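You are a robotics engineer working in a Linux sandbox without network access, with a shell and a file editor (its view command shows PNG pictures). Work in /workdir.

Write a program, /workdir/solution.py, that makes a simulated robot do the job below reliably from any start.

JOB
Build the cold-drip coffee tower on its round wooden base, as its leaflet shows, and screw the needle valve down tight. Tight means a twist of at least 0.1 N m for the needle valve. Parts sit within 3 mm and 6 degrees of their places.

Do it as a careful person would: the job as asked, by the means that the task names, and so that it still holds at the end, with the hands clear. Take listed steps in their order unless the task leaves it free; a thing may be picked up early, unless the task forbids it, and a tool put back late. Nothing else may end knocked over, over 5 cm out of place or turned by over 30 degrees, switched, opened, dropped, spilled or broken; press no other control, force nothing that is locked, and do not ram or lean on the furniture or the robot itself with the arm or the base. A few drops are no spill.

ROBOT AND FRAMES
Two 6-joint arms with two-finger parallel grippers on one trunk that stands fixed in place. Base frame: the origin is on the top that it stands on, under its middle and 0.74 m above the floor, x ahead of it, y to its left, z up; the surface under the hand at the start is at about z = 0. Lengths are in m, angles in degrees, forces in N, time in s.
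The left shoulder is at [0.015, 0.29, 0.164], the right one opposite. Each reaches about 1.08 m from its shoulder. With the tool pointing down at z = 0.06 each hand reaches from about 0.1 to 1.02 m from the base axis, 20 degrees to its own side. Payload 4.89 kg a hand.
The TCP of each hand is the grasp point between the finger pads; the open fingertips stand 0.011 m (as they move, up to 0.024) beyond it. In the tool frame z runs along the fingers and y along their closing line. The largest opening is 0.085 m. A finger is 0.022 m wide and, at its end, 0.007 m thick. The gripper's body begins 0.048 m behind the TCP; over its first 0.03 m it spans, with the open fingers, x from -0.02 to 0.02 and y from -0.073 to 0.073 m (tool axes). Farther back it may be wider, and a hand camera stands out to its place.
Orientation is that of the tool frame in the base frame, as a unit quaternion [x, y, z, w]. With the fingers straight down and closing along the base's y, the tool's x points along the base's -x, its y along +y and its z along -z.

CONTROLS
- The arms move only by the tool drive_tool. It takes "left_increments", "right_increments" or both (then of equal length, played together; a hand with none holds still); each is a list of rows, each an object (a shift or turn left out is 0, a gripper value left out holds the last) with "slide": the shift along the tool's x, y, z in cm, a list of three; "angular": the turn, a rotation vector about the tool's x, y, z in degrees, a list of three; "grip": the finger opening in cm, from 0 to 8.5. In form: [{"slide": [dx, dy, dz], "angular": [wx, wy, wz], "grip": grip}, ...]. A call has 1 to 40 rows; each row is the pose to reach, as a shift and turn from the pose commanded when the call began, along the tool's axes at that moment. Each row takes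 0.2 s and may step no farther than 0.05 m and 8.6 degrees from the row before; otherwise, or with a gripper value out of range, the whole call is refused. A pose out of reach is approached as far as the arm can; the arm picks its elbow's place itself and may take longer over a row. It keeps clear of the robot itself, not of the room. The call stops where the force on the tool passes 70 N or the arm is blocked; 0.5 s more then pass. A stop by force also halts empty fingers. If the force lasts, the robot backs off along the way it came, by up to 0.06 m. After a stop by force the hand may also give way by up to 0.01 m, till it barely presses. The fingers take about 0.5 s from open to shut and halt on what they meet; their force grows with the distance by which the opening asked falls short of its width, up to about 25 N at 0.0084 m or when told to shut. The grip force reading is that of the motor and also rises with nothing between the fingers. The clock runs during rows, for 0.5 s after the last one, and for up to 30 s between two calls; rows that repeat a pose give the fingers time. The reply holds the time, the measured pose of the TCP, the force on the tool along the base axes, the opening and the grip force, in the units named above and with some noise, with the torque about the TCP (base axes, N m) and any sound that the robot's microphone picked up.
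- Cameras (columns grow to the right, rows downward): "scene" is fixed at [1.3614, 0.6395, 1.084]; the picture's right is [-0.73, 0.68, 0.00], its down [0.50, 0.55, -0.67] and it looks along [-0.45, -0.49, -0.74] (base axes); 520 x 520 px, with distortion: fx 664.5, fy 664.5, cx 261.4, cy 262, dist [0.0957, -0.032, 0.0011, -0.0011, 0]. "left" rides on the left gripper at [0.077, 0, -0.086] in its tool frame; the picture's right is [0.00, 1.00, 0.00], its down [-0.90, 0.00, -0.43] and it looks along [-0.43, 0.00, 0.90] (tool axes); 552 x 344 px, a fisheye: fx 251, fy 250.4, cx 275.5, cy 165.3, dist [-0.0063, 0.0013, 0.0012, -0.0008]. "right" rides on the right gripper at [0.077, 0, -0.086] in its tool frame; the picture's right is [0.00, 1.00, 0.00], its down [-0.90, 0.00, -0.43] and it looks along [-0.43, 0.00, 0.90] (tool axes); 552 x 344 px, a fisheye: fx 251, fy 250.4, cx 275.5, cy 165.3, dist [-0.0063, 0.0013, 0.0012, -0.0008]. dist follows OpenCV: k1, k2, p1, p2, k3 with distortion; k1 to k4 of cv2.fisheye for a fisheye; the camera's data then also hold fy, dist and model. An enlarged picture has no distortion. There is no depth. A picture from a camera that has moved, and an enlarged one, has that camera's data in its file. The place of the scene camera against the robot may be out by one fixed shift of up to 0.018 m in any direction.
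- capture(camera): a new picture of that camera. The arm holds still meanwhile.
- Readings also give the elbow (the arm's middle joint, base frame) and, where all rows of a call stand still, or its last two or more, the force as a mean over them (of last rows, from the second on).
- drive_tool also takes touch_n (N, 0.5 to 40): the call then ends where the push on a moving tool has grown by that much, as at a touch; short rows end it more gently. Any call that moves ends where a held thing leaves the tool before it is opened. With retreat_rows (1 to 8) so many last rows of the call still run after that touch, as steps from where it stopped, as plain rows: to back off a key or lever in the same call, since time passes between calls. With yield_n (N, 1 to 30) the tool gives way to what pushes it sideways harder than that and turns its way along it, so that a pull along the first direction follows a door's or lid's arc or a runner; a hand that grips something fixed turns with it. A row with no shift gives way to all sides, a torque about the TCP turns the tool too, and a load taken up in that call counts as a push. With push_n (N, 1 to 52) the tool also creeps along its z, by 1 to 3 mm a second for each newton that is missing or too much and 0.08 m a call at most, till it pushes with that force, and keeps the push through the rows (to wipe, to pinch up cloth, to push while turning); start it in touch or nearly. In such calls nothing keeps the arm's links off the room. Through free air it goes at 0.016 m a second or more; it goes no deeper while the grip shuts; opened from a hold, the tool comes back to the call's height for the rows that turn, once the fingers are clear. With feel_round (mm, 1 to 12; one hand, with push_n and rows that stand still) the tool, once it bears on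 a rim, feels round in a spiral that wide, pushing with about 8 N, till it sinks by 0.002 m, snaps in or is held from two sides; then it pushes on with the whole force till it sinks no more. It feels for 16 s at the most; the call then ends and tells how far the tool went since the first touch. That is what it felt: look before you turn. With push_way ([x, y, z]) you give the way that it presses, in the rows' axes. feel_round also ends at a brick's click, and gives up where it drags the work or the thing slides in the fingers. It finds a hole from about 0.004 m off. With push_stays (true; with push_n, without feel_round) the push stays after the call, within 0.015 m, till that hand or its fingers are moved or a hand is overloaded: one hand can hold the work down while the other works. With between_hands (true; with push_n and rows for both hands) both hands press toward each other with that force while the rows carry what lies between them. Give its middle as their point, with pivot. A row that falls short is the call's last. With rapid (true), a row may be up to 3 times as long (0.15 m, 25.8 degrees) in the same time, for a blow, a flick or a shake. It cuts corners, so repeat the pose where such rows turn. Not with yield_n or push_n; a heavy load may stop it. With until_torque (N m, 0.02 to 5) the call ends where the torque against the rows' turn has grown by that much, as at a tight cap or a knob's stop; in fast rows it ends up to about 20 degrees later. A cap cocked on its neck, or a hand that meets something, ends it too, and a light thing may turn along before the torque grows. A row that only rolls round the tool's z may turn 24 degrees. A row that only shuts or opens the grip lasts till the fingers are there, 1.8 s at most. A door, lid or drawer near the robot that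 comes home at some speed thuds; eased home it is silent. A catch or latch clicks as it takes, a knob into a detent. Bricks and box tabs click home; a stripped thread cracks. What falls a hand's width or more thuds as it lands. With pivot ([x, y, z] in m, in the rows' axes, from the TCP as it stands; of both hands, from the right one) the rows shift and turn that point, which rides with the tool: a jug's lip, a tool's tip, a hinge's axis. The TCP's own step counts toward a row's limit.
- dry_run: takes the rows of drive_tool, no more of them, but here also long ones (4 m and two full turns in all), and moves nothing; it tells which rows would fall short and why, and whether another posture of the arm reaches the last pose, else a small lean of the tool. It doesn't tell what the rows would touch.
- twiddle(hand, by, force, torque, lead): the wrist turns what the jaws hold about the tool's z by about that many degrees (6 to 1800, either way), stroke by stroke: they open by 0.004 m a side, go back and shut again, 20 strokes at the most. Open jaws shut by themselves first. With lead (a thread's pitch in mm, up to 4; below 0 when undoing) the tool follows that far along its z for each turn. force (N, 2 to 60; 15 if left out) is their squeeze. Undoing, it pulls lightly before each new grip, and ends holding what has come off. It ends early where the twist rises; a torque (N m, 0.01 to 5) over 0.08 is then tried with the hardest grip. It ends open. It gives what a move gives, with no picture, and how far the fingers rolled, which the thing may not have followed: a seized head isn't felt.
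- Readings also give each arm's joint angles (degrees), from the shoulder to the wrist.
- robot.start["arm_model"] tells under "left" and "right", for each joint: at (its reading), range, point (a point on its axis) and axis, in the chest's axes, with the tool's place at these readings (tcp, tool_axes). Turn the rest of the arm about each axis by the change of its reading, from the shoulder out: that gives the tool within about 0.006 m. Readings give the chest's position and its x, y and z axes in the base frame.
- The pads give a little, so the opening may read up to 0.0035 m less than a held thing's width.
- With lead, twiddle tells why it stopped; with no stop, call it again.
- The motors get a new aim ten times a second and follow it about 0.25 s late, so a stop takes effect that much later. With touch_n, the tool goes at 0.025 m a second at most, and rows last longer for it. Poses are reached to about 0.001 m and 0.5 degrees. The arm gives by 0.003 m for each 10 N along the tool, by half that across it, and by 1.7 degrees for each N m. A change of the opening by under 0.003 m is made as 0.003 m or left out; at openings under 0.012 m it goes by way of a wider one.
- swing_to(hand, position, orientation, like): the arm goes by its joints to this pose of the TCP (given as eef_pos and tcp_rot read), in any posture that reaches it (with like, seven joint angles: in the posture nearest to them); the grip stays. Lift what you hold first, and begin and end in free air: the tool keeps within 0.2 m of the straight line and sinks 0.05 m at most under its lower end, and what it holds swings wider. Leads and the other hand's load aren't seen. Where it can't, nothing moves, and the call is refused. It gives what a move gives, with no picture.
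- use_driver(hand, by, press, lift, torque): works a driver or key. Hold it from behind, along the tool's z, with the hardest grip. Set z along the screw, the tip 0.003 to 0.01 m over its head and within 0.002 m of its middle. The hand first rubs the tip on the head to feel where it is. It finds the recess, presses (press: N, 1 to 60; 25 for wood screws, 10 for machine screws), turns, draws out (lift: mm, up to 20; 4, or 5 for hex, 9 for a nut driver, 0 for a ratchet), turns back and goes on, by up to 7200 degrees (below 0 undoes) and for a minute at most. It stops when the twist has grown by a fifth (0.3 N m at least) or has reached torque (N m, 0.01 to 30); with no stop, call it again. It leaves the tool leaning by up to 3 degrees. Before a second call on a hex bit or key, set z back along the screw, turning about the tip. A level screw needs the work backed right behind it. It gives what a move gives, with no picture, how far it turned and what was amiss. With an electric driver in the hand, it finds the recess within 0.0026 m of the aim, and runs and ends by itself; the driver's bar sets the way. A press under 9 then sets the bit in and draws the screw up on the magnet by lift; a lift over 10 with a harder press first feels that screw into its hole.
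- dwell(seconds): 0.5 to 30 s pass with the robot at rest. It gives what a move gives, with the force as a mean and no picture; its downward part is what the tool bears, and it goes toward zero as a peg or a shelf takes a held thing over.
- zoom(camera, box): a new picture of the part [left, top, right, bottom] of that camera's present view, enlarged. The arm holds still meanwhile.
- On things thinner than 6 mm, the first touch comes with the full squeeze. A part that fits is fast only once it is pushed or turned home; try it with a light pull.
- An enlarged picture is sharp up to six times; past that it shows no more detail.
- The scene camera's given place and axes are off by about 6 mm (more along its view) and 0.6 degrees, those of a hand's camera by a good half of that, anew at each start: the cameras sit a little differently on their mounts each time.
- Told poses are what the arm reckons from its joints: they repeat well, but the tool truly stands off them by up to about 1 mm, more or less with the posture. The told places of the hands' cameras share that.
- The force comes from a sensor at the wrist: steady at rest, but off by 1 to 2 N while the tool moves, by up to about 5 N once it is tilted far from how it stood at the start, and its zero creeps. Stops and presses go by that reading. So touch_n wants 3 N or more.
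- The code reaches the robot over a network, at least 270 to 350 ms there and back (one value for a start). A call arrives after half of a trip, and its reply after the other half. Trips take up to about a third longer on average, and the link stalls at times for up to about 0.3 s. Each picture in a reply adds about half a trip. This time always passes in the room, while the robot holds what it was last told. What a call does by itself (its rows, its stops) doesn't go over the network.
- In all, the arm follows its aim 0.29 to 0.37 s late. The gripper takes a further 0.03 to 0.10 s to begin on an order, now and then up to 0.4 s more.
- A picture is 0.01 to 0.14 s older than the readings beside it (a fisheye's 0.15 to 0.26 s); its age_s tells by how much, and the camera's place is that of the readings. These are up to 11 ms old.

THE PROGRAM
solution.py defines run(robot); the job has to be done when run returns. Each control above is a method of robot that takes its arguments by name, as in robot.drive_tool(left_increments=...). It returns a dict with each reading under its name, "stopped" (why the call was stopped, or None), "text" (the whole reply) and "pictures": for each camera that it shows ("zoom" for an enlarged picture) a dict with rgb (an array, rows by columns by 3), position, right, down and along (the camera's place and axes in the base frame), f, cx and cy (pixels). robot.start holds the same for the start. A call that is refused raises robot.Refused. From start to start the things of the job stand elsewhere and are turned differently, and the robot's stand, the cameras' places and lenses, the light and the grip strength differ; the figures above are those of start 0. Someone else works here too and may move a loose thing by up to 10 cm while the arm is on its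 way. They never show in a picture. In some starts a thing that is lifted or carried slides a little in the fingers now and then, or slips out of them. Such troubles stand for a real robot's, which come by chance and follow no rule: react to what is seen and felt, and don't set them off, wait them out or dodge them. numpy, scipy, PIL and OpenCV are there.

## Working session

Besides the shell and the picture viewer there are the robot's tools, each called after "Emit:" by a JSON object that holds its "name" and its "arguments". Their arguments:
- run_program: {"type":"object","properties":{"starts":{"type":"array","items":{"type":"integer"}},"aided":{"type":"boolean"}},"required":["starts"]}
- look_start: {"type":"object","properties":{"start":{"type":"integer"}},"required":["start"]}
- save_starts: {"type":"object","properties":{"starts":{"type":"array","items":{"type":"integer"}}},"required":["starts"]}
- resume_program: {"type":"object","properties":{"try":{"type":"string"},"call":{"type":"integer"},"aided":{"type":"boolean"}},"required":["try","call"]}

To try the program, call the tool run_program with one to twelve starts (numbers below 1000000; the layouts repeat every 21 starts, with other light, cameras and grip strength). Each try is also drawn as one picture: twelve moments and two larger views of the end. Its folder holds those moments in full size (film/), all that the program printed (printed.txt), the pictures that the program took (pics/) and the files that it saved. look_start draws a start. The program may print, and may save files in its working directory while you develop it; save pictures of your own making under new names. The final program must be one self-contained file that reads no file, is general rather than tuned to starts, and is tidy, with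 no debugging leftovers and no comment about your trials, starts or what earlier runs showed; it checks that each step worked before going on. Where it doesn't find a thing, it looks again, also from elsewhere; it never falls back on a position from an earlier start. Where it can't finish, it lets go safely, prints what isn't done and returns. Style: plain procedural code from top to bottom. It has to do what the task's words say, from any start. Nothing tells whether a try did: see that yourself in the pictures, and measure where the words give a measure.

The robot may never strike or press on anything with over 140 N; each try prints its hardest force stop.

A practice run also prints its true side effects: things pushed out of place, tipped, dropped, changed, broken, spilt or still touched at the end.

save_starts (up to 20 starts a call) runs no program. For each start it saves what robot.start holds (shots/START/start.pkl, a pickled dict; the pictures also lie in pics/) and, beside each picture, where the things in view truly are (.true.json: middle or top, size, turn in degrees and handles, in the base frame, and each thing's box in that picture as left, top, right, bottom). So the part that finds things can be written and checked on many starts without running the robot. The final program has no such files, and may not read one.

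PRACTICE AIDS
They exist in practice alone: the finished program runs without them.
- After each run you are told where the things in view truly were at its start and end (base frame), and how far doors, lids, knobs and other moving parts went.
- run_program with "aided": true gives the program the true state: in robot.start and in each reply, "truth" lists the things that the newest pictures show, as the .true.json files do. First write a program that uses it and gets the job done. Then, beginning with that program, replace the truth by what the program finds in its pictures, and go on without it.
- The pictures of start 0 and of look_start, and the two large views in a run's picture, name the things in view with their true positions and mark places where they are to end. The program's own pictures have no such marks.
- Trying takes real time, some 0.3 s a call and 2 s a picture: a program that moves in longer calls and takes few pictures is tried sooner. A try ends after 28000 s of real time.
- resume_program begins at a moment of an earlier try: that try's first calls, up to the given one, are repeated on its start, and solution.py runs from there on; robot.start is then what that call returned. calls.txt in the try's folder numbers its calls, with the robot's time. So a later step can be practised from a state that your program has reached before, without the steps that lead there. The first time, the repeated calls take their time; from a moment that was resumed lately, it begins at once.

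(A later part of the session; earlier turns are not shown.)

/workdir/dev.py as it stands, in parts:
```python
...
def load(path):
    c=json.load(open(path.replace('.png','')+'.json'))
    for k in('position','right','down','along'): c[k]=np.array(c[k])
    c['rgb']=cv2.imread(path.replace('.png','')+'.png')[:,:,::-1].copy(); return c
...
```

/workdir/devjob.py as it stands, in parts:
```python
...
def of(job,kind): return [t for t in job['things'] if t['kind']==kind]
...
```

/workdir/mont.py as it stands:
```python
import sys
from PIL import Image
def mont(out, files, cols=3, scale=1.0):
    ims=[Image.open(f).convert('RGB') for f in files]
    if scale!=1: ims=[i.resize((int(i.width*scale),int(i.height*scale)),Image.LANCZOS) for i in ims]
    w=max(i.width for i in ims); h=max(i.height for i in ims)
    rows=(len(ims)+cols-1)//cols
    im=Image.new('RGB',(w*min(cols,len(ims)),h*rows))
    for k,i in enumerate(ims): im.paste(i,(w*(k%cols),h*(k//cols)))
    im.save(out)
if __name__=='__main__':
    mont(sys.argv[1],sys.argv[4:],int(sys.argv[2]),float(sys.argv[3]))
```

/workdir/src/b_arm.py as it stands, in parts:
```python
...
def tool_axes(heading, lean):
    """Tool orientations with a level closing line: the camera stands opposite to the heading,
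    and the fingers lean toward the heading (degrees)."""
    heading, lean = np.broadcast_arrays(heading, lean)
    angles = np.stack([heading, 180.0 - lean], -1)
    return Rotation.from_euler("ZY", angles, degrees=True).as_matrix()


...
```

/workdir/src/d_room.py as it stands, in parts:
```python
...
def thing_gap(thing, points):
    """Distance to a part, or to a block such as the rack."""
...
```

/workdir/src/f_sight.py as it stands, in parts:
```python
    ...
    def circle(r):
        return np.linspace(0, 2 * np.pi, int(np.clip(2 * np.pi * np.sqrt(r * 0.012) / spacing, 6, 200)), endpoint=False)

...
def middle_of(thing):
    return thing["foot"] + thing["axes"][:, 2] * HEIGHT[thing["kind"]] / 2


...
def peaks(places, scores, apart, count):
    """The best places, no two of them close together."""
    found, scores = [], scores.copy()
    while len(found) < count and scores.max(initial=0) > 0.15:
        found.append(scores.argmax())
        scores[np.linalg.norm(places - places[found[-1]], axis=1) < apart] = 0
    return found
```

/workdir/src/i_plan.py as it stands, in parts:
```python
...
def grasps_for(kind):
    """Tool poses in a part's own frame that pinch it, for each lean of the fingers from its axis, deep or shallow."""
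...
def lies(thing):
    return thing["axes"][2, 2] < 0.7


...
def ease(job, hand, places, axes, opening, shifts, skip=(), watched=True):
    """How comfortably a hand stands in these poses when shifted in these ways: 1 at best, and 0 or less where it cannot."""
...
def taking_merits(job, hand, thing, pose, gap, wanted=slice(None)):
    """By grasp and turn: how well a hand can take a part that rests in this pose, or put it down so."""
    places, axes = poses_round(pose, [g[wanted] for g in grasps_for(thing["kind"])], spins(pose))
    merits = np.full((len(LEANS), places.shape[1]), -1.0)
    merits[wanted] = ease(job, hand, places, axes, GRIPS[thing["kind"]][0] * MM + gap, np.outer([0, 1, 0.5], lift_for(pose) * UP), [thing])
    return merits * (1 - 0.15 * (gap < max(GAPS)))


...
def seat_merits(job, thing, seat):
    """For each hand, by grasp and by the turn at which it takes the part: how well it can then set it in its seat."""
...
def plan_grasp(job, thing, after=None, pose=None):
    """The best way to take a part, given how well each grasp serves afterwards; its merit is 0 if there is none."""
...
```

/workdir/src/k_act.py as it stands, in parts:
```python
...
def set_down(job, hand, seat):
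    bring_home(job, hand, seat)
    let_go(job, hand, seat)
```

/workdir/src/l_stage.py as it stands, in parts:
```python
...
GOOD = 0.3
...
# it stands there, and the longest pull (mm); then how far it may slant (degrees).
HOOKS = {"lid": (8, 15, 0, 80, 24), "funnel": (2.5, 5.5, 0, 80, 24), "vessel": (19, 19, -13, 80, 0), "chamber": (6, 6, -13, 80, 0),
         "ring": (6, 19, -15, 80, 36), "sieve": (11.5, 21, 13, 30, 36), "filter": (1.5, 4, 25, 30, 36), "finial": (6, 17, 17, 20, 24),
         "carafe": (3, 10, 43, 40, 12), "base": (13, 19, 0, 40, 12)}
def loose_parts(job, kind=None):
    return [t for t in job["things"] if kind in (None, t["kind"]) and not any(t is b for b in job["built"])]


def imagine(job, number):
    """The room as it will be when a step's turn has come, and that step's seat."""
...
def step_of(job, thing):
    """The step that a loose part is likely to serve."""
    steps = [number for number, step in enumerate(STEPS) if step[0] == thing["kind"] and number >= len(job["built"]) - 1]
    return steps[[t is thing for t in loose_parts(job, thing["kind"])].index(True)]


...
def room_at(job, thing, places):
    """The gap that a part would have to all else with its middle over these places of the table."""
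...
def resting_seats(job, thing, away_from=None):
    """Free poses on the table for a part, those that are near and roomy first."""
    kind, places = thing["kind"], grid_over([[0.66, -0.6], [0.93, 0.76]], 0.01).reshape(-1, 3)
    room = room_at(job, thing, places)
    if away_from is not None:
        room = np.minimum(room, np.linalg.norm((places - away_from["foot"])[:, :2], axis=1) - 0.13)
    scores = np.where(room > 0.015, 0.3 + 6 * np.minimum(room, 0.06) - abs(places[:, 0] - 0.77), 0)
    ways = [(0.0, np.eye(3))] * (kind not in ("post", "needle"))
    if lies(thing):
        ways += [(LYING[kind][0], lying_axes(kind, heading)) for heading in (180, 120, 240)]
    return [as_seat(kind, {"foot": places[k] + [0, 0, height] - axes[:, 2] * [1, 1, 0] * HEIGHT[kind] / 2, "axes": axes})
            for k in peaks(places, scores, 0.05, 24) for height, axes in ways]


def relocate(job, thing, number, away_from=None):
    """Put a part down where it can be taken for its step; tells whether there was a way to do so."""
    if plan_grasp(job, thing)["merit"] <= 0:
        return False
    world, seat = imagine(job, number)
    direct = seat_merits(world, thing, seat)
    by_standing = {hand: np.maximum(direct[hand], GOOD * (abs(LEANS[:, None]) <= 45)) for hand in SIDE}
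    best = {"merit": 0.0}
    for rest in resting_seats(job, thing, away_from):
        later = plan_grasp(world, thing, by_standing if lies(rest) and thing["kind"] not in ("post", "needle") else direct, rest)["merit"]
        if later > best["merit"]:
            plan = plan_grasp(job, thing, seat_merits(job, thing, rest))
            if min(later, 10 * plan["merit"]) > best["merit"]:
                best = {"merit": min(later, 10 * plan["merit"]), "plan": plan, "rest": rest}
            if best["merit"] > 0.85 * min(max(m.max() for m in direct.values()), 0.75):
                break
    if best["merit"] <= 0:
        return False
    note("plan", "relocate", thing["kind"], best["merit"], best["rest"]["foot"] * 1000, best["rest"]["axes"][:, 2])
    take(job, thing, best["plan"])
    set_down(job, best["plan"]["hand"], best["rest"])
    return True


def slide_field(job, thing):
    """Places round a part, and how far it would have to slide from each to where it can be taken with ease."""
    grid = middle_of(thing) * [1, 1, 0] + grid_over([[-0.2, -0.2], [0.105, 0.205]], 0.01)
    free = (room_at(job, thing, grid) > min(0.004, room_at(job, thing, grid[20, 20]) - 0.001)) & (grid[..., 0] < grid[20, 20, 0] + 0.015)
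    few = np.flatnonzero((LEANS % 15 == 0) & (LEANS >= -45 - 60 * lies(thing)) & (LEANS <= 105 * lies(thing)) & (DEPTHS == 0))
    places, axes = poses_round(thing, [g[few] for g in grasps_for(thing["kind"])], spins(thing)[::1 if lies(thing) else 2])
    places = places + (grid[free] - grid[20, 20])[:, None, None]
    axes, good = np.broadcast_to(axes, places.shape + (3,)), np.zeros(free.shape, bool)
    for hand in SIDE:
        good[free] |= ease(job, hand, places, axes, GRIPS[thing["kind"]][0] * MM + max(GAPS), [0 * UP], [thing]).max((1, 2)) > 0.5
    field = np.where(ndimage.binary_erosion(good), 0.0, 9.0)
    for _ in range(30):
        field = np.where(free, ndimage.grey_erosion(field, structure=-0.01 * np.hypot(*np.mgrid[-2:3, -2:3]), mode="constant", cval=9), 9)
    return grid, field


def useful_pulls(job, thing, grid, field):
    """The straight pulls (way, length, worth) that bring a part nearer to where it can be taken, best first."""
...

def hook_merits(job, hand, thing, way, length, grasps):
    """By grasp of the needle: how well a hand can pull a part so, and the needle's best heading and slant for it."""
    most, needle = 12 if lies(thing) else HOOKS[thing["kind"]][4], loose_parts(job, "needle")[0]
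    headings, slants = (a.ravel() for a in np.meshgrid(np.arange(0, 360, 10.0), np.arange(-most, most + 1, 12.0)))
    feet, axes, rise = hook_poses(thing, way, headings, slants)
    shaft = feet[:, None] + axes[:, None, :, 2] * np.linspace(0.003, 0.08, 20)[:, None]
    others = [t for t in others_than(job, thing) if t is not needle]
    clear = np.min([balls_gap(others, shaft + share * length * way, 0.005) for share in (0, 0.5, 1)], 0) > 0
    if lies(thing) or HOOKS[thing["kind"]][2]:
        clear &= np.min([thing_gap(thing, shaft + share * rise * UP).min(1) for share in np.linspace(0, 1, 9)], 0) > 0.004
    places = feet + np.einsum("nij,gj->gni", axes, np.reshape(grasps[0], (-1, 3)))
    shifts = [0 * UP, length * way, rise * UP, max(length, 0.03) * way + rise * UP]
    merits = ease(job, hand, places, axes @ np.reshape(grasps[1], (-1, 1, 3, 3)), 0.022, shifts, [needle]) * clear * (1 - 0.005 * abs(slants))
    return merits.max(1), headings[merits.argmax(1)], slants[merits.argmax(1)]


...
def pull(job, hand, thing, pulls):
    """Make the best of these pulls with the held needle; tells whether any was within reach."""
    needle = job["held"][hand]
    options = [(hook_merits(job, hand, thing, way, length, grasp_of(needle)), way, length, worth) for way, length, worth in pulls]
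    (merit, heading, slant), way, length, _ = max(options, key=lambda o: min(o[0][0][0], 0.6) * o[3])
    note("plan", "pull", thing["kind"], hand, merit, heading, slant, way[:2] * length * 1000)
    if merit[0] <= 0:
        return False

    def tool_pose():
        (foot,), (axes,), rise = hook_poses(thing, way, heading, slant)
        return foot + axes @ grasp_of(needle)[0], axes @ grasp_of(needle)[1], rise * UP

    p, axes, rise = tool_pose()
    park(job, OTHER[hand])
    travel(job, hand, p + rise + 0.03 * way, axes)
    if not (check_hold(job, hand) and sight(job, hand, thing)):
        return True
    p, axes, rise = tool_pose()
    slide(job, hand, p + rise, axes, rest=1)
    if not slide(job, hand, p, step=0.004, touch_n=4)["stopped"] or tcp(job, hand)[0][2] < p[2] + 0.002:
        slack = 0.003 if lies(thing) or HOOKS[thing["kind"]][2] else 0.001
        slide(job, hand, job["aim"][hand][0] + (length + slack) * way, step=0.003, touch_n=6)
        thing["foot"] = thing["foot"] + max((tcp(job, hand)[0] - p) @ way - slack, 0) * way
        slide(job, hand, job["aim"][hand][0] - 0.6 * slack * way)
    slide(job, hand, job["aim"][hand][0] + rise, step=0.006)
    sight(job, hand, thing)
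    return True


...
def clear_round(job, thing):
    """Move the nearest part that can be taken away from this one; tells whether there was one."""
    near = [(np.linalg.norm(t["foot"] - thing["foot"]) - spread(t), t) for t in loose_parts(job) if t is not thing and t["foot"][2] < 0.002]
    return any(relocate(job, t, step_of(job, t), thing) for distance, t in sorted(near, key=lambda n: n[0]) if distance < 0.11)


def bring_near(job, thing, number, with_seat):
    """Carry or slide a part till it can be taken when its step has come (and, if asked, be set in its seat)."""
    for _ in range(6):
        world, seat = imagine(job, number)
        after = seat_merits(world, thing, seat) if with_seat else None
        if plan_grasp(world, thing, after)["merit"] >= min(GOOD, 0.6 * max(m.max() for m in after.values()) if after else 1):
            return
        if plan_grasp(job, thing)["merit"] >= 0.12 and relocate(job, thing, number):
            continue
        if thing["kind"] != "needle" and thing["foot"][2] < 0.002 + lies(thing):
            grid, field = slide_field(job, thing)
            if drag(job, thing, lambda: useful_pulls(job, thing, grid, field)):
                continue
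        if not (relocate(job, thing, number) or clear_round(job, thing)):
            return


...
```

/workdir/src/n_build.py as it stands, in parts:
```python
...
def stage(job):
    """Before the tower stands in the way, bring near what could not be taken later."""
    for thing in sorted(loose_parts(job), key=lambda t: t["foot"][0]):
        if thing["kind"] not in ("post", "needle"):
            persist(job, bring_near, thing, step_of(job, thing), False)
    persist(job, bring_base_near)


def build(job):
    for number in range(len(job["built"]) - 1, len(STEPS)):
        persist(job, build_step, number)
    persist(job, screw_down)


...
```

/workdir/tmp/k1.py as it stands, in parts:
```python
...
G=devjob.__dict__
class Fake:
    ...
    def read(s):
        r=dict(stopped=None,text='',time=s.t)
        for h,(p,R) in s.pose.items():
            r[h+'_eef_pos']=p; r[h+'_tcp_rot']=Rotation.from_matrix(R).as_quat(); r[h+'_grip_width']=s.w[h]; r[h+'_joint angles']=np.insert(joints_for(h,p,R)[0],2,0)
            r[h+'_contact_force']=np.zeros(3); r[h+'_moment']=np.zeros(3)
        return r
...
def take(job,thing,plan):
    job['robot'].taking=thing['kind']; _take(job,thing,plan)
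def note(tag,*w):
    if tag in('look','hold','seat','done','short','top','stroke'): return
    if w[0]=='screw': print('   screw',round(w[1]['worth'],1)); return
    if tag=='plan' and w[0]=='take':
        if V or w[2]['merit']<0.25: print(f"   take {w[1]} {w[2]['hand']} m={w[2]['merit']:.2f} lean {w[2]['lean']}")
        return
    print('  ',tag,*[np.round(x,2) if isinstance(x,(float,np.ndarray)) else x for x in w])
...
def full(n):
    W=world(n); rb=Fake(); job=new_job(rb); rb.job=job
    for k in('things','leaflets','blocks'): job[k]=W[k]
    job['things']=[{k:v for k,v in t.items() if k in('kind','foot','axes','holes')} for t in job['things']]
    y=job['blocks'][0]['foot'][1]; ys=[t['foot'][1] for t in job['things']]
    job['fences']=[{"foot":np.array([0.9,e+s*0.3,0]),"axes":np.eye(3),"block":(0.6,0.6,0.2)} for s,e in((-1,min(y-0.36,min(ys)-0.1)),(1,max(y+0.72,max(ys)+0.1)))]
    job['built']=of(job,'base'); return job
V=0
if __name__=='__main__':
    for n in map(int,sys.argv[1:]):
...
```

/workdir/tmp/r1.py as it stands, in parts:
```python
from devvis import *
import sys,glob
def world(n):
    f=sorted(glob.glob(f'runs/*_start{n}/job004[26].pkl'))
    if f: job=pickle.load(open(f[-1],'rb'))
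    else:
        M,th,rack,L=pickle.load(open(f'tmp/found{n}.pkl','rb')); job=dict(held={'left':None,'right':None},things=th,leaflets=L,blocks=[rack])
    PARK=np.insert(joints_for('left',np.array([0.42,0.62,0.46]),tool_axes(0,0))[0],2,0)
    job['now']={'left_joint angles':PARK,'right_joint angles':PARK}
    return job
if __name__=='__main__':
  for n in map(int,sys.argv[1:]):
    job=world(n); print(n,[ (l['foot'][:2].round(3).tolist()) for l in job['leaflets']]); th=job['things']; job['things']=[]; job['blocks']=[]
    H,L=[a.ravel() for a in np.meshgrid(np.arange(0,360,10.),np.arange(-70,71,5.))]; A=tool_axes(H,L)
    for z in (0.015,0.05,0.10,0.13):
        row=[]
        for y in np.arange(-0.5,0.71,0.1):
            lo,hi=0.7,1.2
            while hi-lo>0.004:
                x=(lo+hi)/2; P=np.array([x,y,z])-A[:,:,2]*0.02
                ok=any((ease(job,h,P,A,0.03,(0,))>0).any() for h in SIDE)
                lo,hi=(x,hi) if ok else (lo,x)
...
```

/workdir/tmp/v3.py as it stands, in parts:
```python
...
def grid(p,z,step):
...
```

```bash
cd /workdir; cat > tmp/k5.py <<'EOF'
from k1 import *
# run until relocate/bring_near for a kind during build, pickle the state
n,kind=int(sys.argv[1]),sys.argv[2]
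_bn=G['bring_near']
def bn(job,thing,number,with_seat):
    if with_seat and thing['kind']==kind:
        pickle.dump(({k:v for k,v in job.items() if k!='robot'},thing,number),open(f'tmp/state{n}.pkl','wb')); raise KeyError
    return _bn(job,thing,number,with_seat)
G['bring_near']=bn
job=full(n)
try: stage(job); build(job)
except KeyError: pass
EOF
cat > tmp/k6.py <<'EOF'
from k1 import *
job,thing,number=pickle.load(open(f'tmp/state{sys.argv[1]}.pkl','rb'))
print(thing['kind'],thing['foot'].round(3),'take',{k:v for k,v in plan_grasp(job,thing).items() if k in('merit','hand','number')})
print([(t['kind'],t['foot'][:2].round(3).tolist()) for t in loose_parts(job)+job['built'][:1]],job['blocks'][0]['foot'].round(3),[l['foot'].round(3).tolist() for l in job['leaflets']])
world,seat=imagine(job,number); direct=seat_merits(world,thing,seat)
xs=np.arange(0.66,0.97,0.03)
print('      '+' '.join(f'{x:7.2f}' for x in xs))
for y in np.arange(0.36,-0.4,-0.04):
    row=[]
    for x in xs:
        p=np.array([x,y,0])
        if room_at(job,thing,p)<0.008: row.append('   .   '); continue
        pose={'foot':p,'axes':np.eye(3)}
        m=[max(max(taking_merits(job,h,thing,pose,g).max() for g in GAPS),0) for h in SIDE]
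        row.append(f" l{min(9,int(m[0]*10))}r{min(9,int(m[1]*10))}s{min(9,int(10*plan_grasp(world,thing,direct,pose)['merit']))}")
    print(f'{y:5.2f}',*row,flush=True)
EOF
(./py tmp/k5.py 16 lid >/dev/null; ./py tmp/k6.py 16) > tmp/k_a.txt 2>&1 & (./py tmp/k5.py 15 vessel >/dev/null; ./py tmp/k6.py 15) > tmp/k_b.txt 2>&1; wait; cat tmp/k_a.txt tmp/k_b.txt
```

```text
lid [ 0.874 -0.206  0.   ] take {'merit': np.float64(0.840043118076842), 'hand': 'right', 'number': np.int64(21)}
[('needle', [0.781, -0.001]), ('lid', [0.874, -0.206]), ('base', [0.871, 0.141])] [ 0.76  -0.085  0.   ] [[0.532, 0.317, 0.0], [0.535, -0.62, 0.0], [0.646, -0.151, 0.0], [0.646, 0.801, 0.0]]
         0.66    0.69    0.72    0.75    0.78    0.81    0.84    0.87    0.90    0.93    0.96
 0.36    .       .       .     l9r0s6  l9r0s6  l9r0s6  l9r0s6  l9r0s6  l9r0s6  l9r0s6  l9r0s6
 0.32    .       .       .     l9r0s6  l9r0s6  l9r0s6  l9r0s6  l9r0s6  l9r0s6  l9r0s6  l9r0s6
 0.28    .       .       .     l9r0s6  l9r0s6  l9r0s6  l9r0s6  l9r0s6  l9r0s6  l9r0s6  l9r0s6
 0.24    .       .       .     l9r0s6  l9r0s6  l9r0s6    .       .       .     l9r0s6  l7r0s5
 0.20    .       .       .     l9r0s6  l3r0s3    .       .       .       .       .       .   
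 0.16    .       .     l7r0s2  l5r0s2    .       .       .       .       .       .       .   
 0.12    .       .     l5r0s1  l4r0s2    .       .       .       .       .       .       .   
 0.08    .       .       .     l3r0s1  l0r0s0    .       .       .       .       .     l0r0s0
 0.04    .       .       .       .       .       .       .       .       .     l0r0s0  l0r0s0
 0.00    .       .       .       .       .       .       .     l0r0s0  l0r0s0  l0r0s0  l0r0s0
-0.04    .       .       .       .       .       .       .     l0r0s0  l0r0s0  l0r0s0  l0r0s0
-0.08    .       .       .       .       .       .       .     l0r0s0  l0r0s0  l0r0s0  l0r0s0
-0.12    .       .       .       .       .       .       .     l0r1s0  l0r0s0  l0r0s0  l0r0s0
-0.16    .       .       .       .       .       .       .     l0r5s0  l0r2s0  l0r0s0  l0r0s0
-0.20    .       .       .       .       .       .       .     l0r8s0  l0r6s0  l0r3s0  l0r0s0
-0.24    .       .       .     l0r8s3  l0r8s0  l0r9s0  l0r9s0  l0r9s0  l0r8s0  l0r4s0  l0r0s0
-0.28    .       .       .     l0r9s1  l0r9s0  l0r9s0  l0r9s0  l0r9s0  l0r8s0  l0r5s0  l0r0s0
-0.32    .       .       .     l0r9s2  l0r9s0  l0r9s0  l0r9s0  l0r9s0  l0r6s0  l0r2s0  l0r0s0
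-0.36    .       .       .     l0r9s3  l0r9s2  l0r9s0  l0r9s0  l0r8s0  l0r5s0  l0r1s0  l0r0s0
vessel [1.015 0.019 0.   ] take {'merit': 0.0}
[('needle', [0.779, 0.098]), ('vessel', [1.015, 0.019]), ('lid', [0.868, -0.077]), ('base', [0.794, 0.225])] [0.757 0.012 0.   ] [[0.646, -0.049, 0.0], [0.645, 0.9, 0.0], [0.536, -0.521, 0.0], [0.537, 0.413, 0.0], [0.647, -0.944, 0.0]]
         0.66    0.69    0.72    0.75    0.78    0.81    0.84    0.87    0.90    0.93    0.96
 0.36    .       .       .     l9r0s9  l9r0s9  l9r0s9  l9r0s9  l9r0s9  l9r0s9  l9r0s9  l9r0s9
 0.32    .       .       .       .       .       .       .     l9r0s9  l9r0s9  l9r0s9  l9r0s9
 0.28    .       .       .       .       .       .       .       .     l9r0s8  l9r0s9  l9r0s9
 0.24    .       .       .       .       .       .       .       .       .     l9r0s7  l9r0s8
 0.20    .       .       .       .       .       .       .       .     l0r0s0  l3r0s2  l5r0s3
 0.16    .       .       .       .       .       .       .       .     l2r0s1  l2r0s1  l0r0s0
 0.12    .       .       .       .       .       .       .     l3r0s2  l2r0s1  l0r0s0  l0r0s0
 0.08    .       .       .       .       .       .       .     l2r0s1  l0r0s0  l0r0s0  l0r0s0
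 0.04    .       .       .       .       .       .       .     l1r6s1  l0r1s0  l0r0s0  l0r0s0
 0.00    .       .       .       .       .       .       .     l2r9s4  l0r8s4  l0r2s1  l0r0s0
-0.04    .       .       .       .       .       .       .       .       .     l0r9s0  l0r2s0
-0.08    .       .       .       .       .       .       .       .       .       .     l0r9s0
-0.12    .       .       .       .       .       .       .       .       .     l0r9s0  l0r9s0
-0.16    .       .       .     l6r9s8  l4r9s8  l0r9s8  l0r9s7  l0r9s5  l0r9s4  l0r9s1  l0r9s0
-0.20    .       .       .     l0r9s8  l0r9s7  l0r9s5  l0r9s4  l0r9s1  l0r9s0  l0r9s0  l0r9s0
-0.24    .       .       .     l0r9s8  l0r9s8  l0r9s6  l0r9s4  l0r9s4  l0r9s1  l0r9s0  l0r9s1
-0.28    .       .       .     l0r9s8  l0r9s8  l0r9s8  l0r9s8  l0r9s5  l0r9s4  l0r9s4  l0r9s1
-0.32    .       .       .       .       .       .       .       .       .       .       .   
-0.36    .       .       .       .       .       .       .       .       .       .       .   
```

```bash
cd /workdir; ./py tmp/r1.py 15; cat > tmp/k7.py <<'EOF'
from k1 import *
job=full(int(sys.argv[1])); thing=of(job,sys.argv[2])[int(sys.argv[3]) if len(sys.argv)>3 else 0]
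print([(t['kind'],t['foot'][:2].round(3).tolist()) for t in job['things'] if t['kind']!='post'])
t0=time.time(); grid,field=slide_field(job,thing); print('field',time.time()-t0)
for j in range(40,-1,-2): print(f'{grid[0,j,1]:5.2f}',''.join(' #' if f>1 else f'{int(f*100):2d}' if f>0 else ' .' for f in field[:,j]))
pulls=useful_pulls(job,thing,grid,field); print([(w[:2].round(2).tolist(),l,round(v,3)) for w,l,v in pulls])
grasps=grasps_for('needle'); useful=np.flatnonzero((abs(LEANS)<=80)&(DEPTHS==0))
for hand in SIDE:
    for way,length,worth in pulls[:4]:
        m,h,s=hook_merits(job,hand,thing,way,length,[g[useful] for g in grasps]); print(hand,way[:2].round(2),[(l,round(x,2)) for l,x in zip(LEANS[useful].tolist(),m.tolist()) if x>0])
EOF
./py tmp/k7.py 15 vessel
```

```text
15 [[0.646, -0.049], [0.645, 0.9], [0.536, -0.521], [0.537, 0.413], [0.647, -0.944]]
[('needle', [0.779, 0.098]), ('chamber', [1.018, 0.257]), ('filter', [1.018, 0.124]), ('vessel', [1.015, 0.019]), ('ring', [0.959, 0.5]), ('carafe', [0.792, 0.399]), ('lid', [0.907, -0.067]), ('funnel', [0.901, 0.359]), ('ring', [0.783, 0.537]), ('base', [0.794, 0.225]), ('sieve', [0.922, 0.243]), ('finial', [0.952, 0.086]), ('finial', [0.825, -0.024]), ('finial', [0.74, -0.163])]
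field 1.6799368858337402
 0.22  # # # # # # # # # # # # # # # # # # # # # # # # # # # # # # #
 0.20  # # # # # # # # # # # # # # # 1 . 1 2 # # # # # # # # # # # #
 0.18  # # # # # # # # 1 1 1 1 1 1 . . . . 1 2 3 4 # # # # # # # # #
 0.16  # # # # # # 1 . . . . . . . . . 1 # # # # # # # # # # # # # #
 0.14  # # # # 1 . . . . . . . . . . 1 # # # # # # # # # # # # # # #
 0.12  # # # 1 . . . . . . . 1 # # # # # # # # # # # # # # # # # # #
 0.10  # # # 1 . . . . . 1 # # # # # # # # # # # # # # # # # # # # #
 0.08  # # # 1 . . . . . 1 # # # # # # # # # # # # # # # # # # # # #
 0.06  # # # 1 . . . . . . 1 # # # # # # # 6 7 8 9 # # # # # # # # #
 0.04  # # # 1 . . . . . . . . 1 1 2 3 4 5 6 7 8 9 # # # # # # # # #
 0.02  # # # 1 . . . . . . . . . 1 2 3 4 5 6 6 7 8 # # # # # # # # #
-0.00  # # # # # 1 . 1 1 1 1 1 1 2 2 3 4 5 6 7 8 9 # # # # # # # # #
-0.02  # # # # # # # # # # # # # # 4 5 5 6 7 8 8 9 # # # # # # # # #
-0.04  # # # # # # # # # # # # # # # 6 7 7 8 91010 # # # # # # # # #
-0.06  # # # # # # # # # # # # # # # # 8 8 9101011 # # # # # # # # #
-0.08  # # # 3 # # # # # # # # # # # # 6 7 7 8 910 # # # # # # # # #
-0.10  # # # 1 # # # # # # # # # # # 4 5 5 6 7 8 8 # # # # # # # # #
-0.12  # 1 . . . 1 1 # # # # # # 2 2 2 3 4 5 6 7 8 # # # # # # # # #
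-0.14  1 . . . . . . . . . . . . . 1 2 2 3 4 5 6 7 # # # # # # # # #
-0.16  1 . . . . . . . . . . . . . . 1 2 3 4 5 6 6 # # # # # # # # #
-0.18  1 1 1 1 1 1 1 1 1 1 1 1 1 1 1 1 2 3 4 5 6 7 # # # # # # # # #
[([-1.0, 0.0], np.float64(0.08), np.float64(0.056)), ([-0.97, 0.26], np.float64(0.08), np.float64(0.045)), ([-0.97, -0.26], np.float64(0.08), np.float64(0.039)), ([-0.87, 0.5], np.float64(0.055), np.float64(0.025)), ([-0.87, -0.5], np.float64(0.06), np.float64(0.021)), ([-0.71, 0.71], np.float64(0.05), np.float64(0.016)), ([-0.71, -0.71], np.float64(0.04), np.float64(0.008)), ([-0.5, 0.87], np.float64(0.015), np.float64(0.002))]
left [-1.  0.] []
left [-0.97  0.26] []
left [-0.97 -0.26] []
left [-0.87  0.5 ] []
right [-1.  0.] []
right [-0.97  0.26] []
right [-0.97 -0.26] []
right [-0.87  0.5 ] []Traceback (most recent call last):
  File "/workdir/tmp/r1.py", line 21, in <module>
    ok=any((ease(job,h,P,A,0.03,(0,))>0).any() for h in SIDE)
  File "/workdir/tmp/r1.py", line 21, in <genexpr>
    ok=any((ease(job,h,P,A,0.03,(0,))>0).any() for h in SIDE)
            ~~~~^^^^^^^^^^^^^^^^^^^^^
  File "/workdir/src/i_plan.py", line 48, in ease
    for failed_hand, p, failed_axes in job["shunned"]:
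                                       ~~~^^^^^^^^^^^
KeyError: 'shunned'
```

```bash
cd /workdir; cat > tmp/k8.py <<'EOF'
from k1 import *
job=full(int(sys.argv[1])); job['things']=[]; job['blocks']=[]
H,L=[a.ravel() for a in np.meshgrid(np.arange(0,360,10.),np.arange(-85,86,5.))]; A=tool_axes(H,L)
ys=np.array([float(y) for y in sys.argv[2:]]); print('pad z   ',ys)
for z in (0.02,0.05,0.07,0.09,0.11,0.13,0.15):
    row=[]
    for y in ys:
        lo,hi=0.7,1.2; best=None
        while hi-lo>0.002:
            x=(lo+hi)/2; P=np.array([x,y,z])-A[:,:,2]*0.02
            m=np.array([ease(job,h,P,A,0.03,(0*UP,)) for h in SIDE])
            if m.max()>0: lo=x; k=np.unravel_index(m.argmax(),m.shape); best=f"{'lr'[k[0]]} h{H[k[1]]:.0f} l{L[k[1]]:.0f}"
            else: hi=x
        row.append(f'{lo:.3f} {best:14s}')
    print(z,*row)
EOF
./py tmp/k8.py 15 -0.06 -0.02 0.02 0.06 0.1 0.14
```

```text
pad z    [-0.06 -0.02  0.02  0.06  0.1   0.14]
0.02 0.936 r h230 l-20    0.909 l h130 l-25    0.932 l h140 l-25    0.952 l h150 l-25    0.970 l h140 l-30    0.983 l h150 l-30   
0.05 0.973 r h220 l-30    0.958 r h230 l-35    0.964 l h150 l-30    0.979 l h140 l-35    0.995 l h150 l-35    1.009 l h160 l-35   
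0.07 0.993 r h210 l-35    0.968 r h230 l-35    0.979 l h150 l-35    0.995 l h340 l35     1.009 l h150 l-40    1.020 l h160 l-40   
0.09 1.007 r h210 l-40    0.985 r h220 l-45    0.993 l h150 l-40    1.007 l h340 l40     1.020 l h160 l-40    1.032 l h160 l-40   
0.11 1.014 r h210 l-40    0.997 r h220 l-45    1.003 l h150 l-45    1.018 l h340 l45     1.032 l h160 l-45    1.042 l h160 l-45   
0.13 1.026 r h210 l-45    1.007 r h220 l-45    1.012 l h340 l45     1.028 l h340 l45     1.040 l h160 l-45    1.052 l h160 l-45   
0.15 1.034 r h20 l45      1.014 r h220 l-50    1.020 l h150 l-50    1.036 l h340 l50     1.050 l h340 l50     1.059 l h160 l-50   
```

```bash
cd /workdir; python - <<'EOF'
def sub(f,a,b):
    s=open(f).read(); assert s.count(a)==1,(f,a,s.count(a)); open(f,'w').write(s.replace(a,b))
f='src/l_stage.py'
sub(f,'"vessel": (19, 19, -13, 80, 0), "chamber": (6, 6, -13, 80, 0),','"vessel": (19, 19, -10, 80, 12), "chamber": (6, 6, -7, 80, 12),')
sub(f,'''    """Free poses on the table for a part, those that are near and roomy first."""''','''    """Free poses on the table for a part: a few that are near and roomy, and then many more."""''')
sub(f,'''    scores = np.where(room > 0.015, 0.3 + 6 * np.minimum(room, 0.06) - abs(places[:, 0] - 0.77), 0)
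''','''    roomy = peaks(places, np.where(room > 0.015, 0.3 + 6 * np.minimum(room, 0.06) - abs(places[:, 0] - 0.77), 0), 0.05, 24)
    others = peaks(places, np.where(room > 0.01, 2 - places[:, 0] - abs(places[:, 1] - thing["foot"][1]), 0), 0.035, 70)
''')
sub(f,"for k in peaks(places, scores, 0.05, 24) for height","for k in roomy + others for height")
s=open(f).read()
a=s.index('def relocate'); b=s.index('def slide_field')
s=s[:a]+'''def relocate(job, thing, number, least, present=0.0, away_from=None):
    """Put a part down where it serves its step better than at present, if it can be carried there with the least merit given."""
    if plan_grasp(job, thing)["merit"] <= least:
        return False
    world, seat = imagine(job, number)
    after = seat_merits(world, thing, seat)
    by_standing = {hand: np.maximum(after[hand], GOOD * (abs(LEANS[:, None]) <= 45)) for hand in SIDE}
    best, rests = {"merit": present + 0.03}, resting_seats(job, thing, away_from)
    for enough, rest in zip(np.linspace(0.6, -0.3, len(rests)).clip(GOOD - 0.02), rests):
        later = plan_grasp(world, thing, by_standing if lies(rest) and thing["kind"] not in ("post", "needle") else after, rest)["merit"]
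        plan = plan_grasp(job, thing, seat_merits(job, thing, rest)) if later > best["merit"] else {"merit": 0.0}
        if plan["merit"] > least and min(later, 3 * plan["merit"]) > best["merit"]:
            best = {"merit": min(later, 3 * plan["merit"]), "plan": plan, "rest": rest}
        if "plan" in best and best["merit"] > enough:
            break
    if "plan" not in best:
        return False
    note("plan", "relocate", thing["kind"], best["merit"], best["rest"]["foot"] * 1000, best["rest"]["axes"][:, 2])
    take(job, thing, best["plan"])
    set_down(job, best["plan"]["hand"], best["rest"])
    return True


'''+s[b:]
open(f,'w').write(s)
sub(f,"return any(relocate(job, t, step_of(job, t), thing) for","return any(relocate(job, t, step_of(job, t), 0.05, away_from=thing) for")
sub(f,'''        if plan_grasp(world, thing, after)["merit"] >= min(GOOD, 0.6 * max(m.max() for m in after.values()) if after else 1):
            return
        if plan_grasp(job, thing)["merit"] >= 0.12 and relocate(job, thing, number):
''','''        present = plan_grasp(world, thing, after)["merit"]
        if present >= min(GOOD - 0.05, 0.6 * max(m.max() for m in after.values()) if after else 1):
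            return
        if relocate(job, thing, number, 0.15, present):
''')
sub(f,"        if not (relocate(job, thing, number) or clear_round(job, thing)):","        if not (relocate(job, thing, number, 0.0, present) or present < 0.1 and clear_round(job, thing)):")
sub(f,'''        slack = 0.003 if lies(thing) or HOOKS[thing["kind"]][2] else 0.001
''','''        gaps = [thing_gap(thing, shaft_of(needle["foot"], needle["axes"]) + k * MM * way).min() for k in range(12)]
        slack = max(np.argmax(np.array(gaps) < 0.003), 1) * MM
''')
sub(f,'''    shaft = feet[:, None] + axes[:, None, :, 2] * np.linspace(0.003, 0.08, 20)[:, None]
''','''    shaft = shaft_of(feet, axes)
''')
sub(f,'''def hook_merits(''','''def shaft_of(foot, axes):
    """Points along the needle's axis."""
    return foot[..., None, :] + axes[..., None, :, 2] * np.linspace(0.003, 0.08, 30)[:, None]


def hook_merits(''')
sub(f,"job[\"aim\"][hand][0] - 0.6 * slack * way","job[\"aim\"][hand][0] - 0.5 * slack * way")
EOF
(timeout 570 ./py tmp/k1.py 15 16 18 8 9 12 > tmp/k_a.txt 2>&1 &) ; timeout 570 ./py tmp/k1.py 6 1 19 > tmp/k_b.txt 2>&1; cat tmp/k_a.txt tmp/k_b.txt | cut -c1-170
```

```text
L 15 base [0.794 0.225]
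   plan pull finial left [1.] [70.] [0.] [ -0. -20.]
   plan pull finial left [0.94] [70.] [-12.] [ -0. -20.]
   plan pull finial left [0.94] [80.] [-12.] [ -0. -20.]
   plan pull finial left [0.94] [90.] [-12.] [ -0. -20.]
   plan pull lid left [0.7] [100.] [-24.] [-40.   -69.28]
   plan relocate finial 0.81 [840. 660.   0.] [0. 0. 1.]
   plan pull vessel left [0.43] [150.] [-12.] [-56.57  56.57]
   plan pull vessel left [1.] [130.] [0.] [-3.54  3.54]
   plan relocate vessel 0.89 [770. 670.   0.] [0. 0. 1.]
   plan pull filter left [0.72] [330.] [36.] [-30.   0.]
   plan pull filter left [0.82] [310.] [36.] [-20.   0.]
   staged 32 s
   plan relocate lid 0.36 [ 790. -250.    0.] [0. 0. 1.]
   screw 7.9
   built 19 calls 511 t 882 cpu 72
L 16 base [0.871 0.141]
   plan pull finial left [1.] [140.] [0.] [ 0. 20.]
   plan pull finial left [1.] [40.] [0.] [ 0. 20.]
   plan pull finial left [1.] [20.] [0.] [ 0. 10.]
   plan relocate finial 0.88 [770. 240.   0.] [0. 0. 1.]
   plan pull finial right [0.94] [140.] [-12.] [-17.32 -10.  ]
   plan pull finial right [0.94] [130.] [-12.] [-17.32 -10.  ]
   plan pull finial right [1.] [120.] [0.] [-17.32 -10.  ]
   plan pull finial right [1.] [70.] [0.] [-10.   0.]
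   plan relocate vessel 0.95 [760. 320.   0.] [0. 0. 1.]
   plan pull lid right [0.94] [140.] [-12.] [-56.57 -56.57]
   plan pull lid right [1.] [60.] [0.] [-14.49  -3.88]
   staged 33 s
   plan relocate sieve 0.87 [ 780. -350.    0.] [0. 0. 1.]
   plan relocate finial 0.8 [ 770. -370.    0.] [0. 0. 1.]
   plan relocate lid 0.37 [ 740. -240.    0.] [0. 0. 1.]
   screw 5.4
   built 19 calls 533 t 952 cpu 66
L 18 base [0.871 0.142]
   plan relocate finial 0.88 [770. 410.   0.] [0. 0. 1.]
   plan relocate finial 0.68 [850. 390.   0.] [0. 0. 1.]
   take finial left m=0.23 lean 5.0
   plan relocate sieve 0.49 [ 790. -350.    0.] [0. 0. 1.]
   take sieve right m=0.16 lean -15.0
   plan pull lid left [0.28] [150.] [-24.] [-69.28  40.  ]
   plan pull lid left [0.94] [90.] [-12.] [-50.   0.]
   plan relocate lid 0.62 [790. 230.   0.] [0. 0. 1.]
   take needle left m=0.25 lean -15.0
   plan pull funnel left [0.32] [160.] [-24.] [-56.57  56.57]
   plan pull funnel left [0.94] [130.] [-12.] [-51.96  30.  ]
   plan pull funnel left [1.] [110.] [0.] [-45.96  45.96]
   plan pull funnel left [1.] [70.] [0.] [-4.33 -2.5 ]
   staged 25 s
   screw 5.4
   built 19 calls 474 t 836 cpu 48
L 8 base [0.86  0.177]
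   plan relocate lid 0.67 [830. 410.   0.] [0. 0. 1.]
   plan relocate vessel 0.82 [840.  20.   0.] [0. 0. 1.]
   plan pull finial right [0.66] [200.] [-24.] [-17.32 -10.  ]
   plan pull finial right [0.7] [200.] [-24.] [-17.32 -10.  ]
   plan pull finial right [0.94] [180.] [-12.] [-17.32 -10.  ]
   plan pull finial right [0.94] [180.] [-12.] [-17.32 -10.  ]
   staged 17 s
   plan relocate sieve 0.87 [ 770. -310.    0.] [0. 0. 1.]
   plan relocate finial 0.39 [ 720. -330.    0.] [0. 0. 1.]
   plan relocate finial 0.84 [ 770. -330.    0.] [0. 0. 1.]
   plan relocate finial 0.73 [ 770. -330.    0.] [0. 0. 1.]
   screw 6.0
   built 19 calls 468 t 851 cpu 63
L 9 base [0.761 0.189]
   plan pull sieve right [0.94] [10.] [12.] [-15.    25.98]
   plan pull sieve right [0.94] [10.] [12.] [-21.21  21.21]
   plan pull sieve right [0.94] [0.] [12.] [-15.    25.98]
   plan pull sieve right [0.94] [0.] [12.] [-7.07  7.07]
   plan relocate sieve 0.98 [890.  80.   0.] [0. 0. 1.]
   plan pull lid left [0.94] [170.] [-12.] [-30.31  17.5 ]
   staged 18 s
   screw 9.1
   built 19 calls 420 t 722 cpu 60
L 12 base [0.821 0.004]
   plan pull funnel left [0.94] [120.] [-12.] [-42.43  42.43]
   plan pull chamber right [0.94] [190.] [-12.] [-62.79 -16.82]
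   staged 9 s
   screw 6.2
   built 19 calls 386 t 749 cpu 43
L 6 base [ 0.8   -0.033]
   plan relocate funnel 0.45 [770. 390.   0.] [0. 0. 1.]
   take funnel left m=0.15 lean -30.0
   plan pull sieve right [0.94] [180.] [-12.] [-7.76 28.98]
   plan pull sieve right [0.94] [180.] [-12.] [-15.    25.98]
   plan pull sieve right [0.94] [180.] [-12.] [-7.76 28.98]
   plan pull sieve right [0.94] [180.] [-12.] [-10.    17.32]
   plan relocate sieve 0.67 [920.  50.   0.] [0. 0. 1.]
   plan relocate filter 0.52 [ 770. -550.    0.] [0. 0. 1.]
   take filter right m=0.17 lean -20.0
   staged 35 s
   screw 6.4
   built 19 calls 432 t 816 cpu 71
L 1 base [0.864 0.205]
   plan pull finial left [1.] [60.] [0.] [  5.18 -19.32]
   plan pull finial left [1.] [90.] [0.] [  5.18 -19.32]
   plan pull finial left [0.94] [80.] [-12.] [ -0. -20.]
   plan pull finial left [0.94] [80.] [-12.] [ -0. -20.]
   plan pull finial left [0.94] [90.] [-12.] [-10.   -17.32]
   plan pull finial left [0.72] [90.] [-12.] [ -0. -20.]
   plan pull finial left [0.78] [90.] [-12.] [-2.5  -4.33]
   plan relocate finial 0.9 [740. 270.   0.] [0. 0. 1.]
   plan pull sieve left [0.29] [330.] [36.] [-7.76 28.98]
   plan pull sieve left [0.56] [130.] [-36.] [-15.    25.98]
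   plan pull sieve left [0.88] [170.] [-24.] [-21.21  21.21]
   plan pull sieve left [0.88] [120.] [-24.] [-15.    25.98]
   plan relocate sieve 0.93 [920. 620.   0.] [0. 0. 1.]
   plan pull vessel left [0.74] [210.] [-12.] [-60.   0.]
   plan relocate vessel 0.82 [730. 200.   0.] [0. 0. 1.]
   staged 23 s
```

```bash
cd /workdir; (timeout 400 ./py tmp/k1.py 19 11 14 17 > tmp/k_a.txt 2>&1 &) ; cat > tmp/k9.py <<'EOF'
from k1 import *
import matplotlib
EOF
cat > tmp/draw.py <<'EOF'
from k1 import *
def draw(job,name):
    S=900; im=np.full((int(1.5*S),int(0.65*S),3),255,np.uint8); P=lambda p:(int((p[0]-0.5)*S),int((0.85-p[1])*S))
    for x in np.arange(0.5,1.15,0.1): cv2.line(im,P((x,-1)),P((x,1)),(230,230,230)); cv2.putText(im,f'{x:.1f}',P((x,0.83)),0,0.4,(0,0,0))
    for y in np.arange(-0.6,0.85,0.1): cv2.line(im,P((0,y)),P((2,y)),(230,230,230)); cv2.putText(im,f'{y:.1f}',P((1.1,y)),0,0.4,(0,0,0))
    for l in job['leaflets']:
        c=np.array([[0.149,-.21,0],[0.149,.21,0],[-0.046,.21,0],[-0.046,-.21,0],[0,-.21,0],[0,.21,0]])@l['axes'].T+l['foot']
        cv2.polylines(im,[np.array([P(p) for p in c[:4]])],True,(120,120,120)); cv2.line(im,P(c[4]),P(c[5]),(0,0,200),2)
    for b in job['blocks']+job['fences']:
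        c=np.array([[1,1,0],[1,-1,0],[-1,-1,0],[-1,1,0]])*np.array(b['block'])/2@b['axes'].T+b['foot']; cv2.polylines(im,[np.array([P(p) for p in c])],True,(0,120,200))
    for t in job['things']:
        cv2.circle(im,P(middle_of(t)),int(RADIUS[t['kind']]*S),(200,0,0) if not lies(t) else (0,0,255))
        if t['kind']!='post': cv2.putText(im,t['kind'][:4],P(middle_of(t)),0,0.4,(0,100,0))
    im=cv2.rotate(im,cv2.ROTATE_90_CLOCKWISE) if 0 else im
    cv2.imwrite(name,im)
if __name__=='__main__':
    job=full(int(sys.argv[1])); draw(job,'tmp/d0.png'); stage(job); draw(job,'tmp/d1.png')
    print([(t['kind'],t['foot'].round(3).tolist(),lies(t),round(plan_grasp(job,t)['merit'],2)) for t in of(job,'finial')])
    pickle.dump({k:v for k,v in job.items() if k!='robot'},open(f'tmp/staged{sys.argv[1]}.pkl','wb'))
EOF
./py tmp/draw.py 1 | tail -1; ./py mont.py tmp/m.png 2 0.8 tmp/d0.png tmp/d1.png
```

```text
[('finial', [0.74, 0.27, 0.0], np.False_, np.float64(1.0)), ('finial', [0.894, -0.126, 0.0], np.False_, np.float64(1.0)), ('finial', [0.821, -0.148, 0.009], np.True_, np.float64(0.68))]
```

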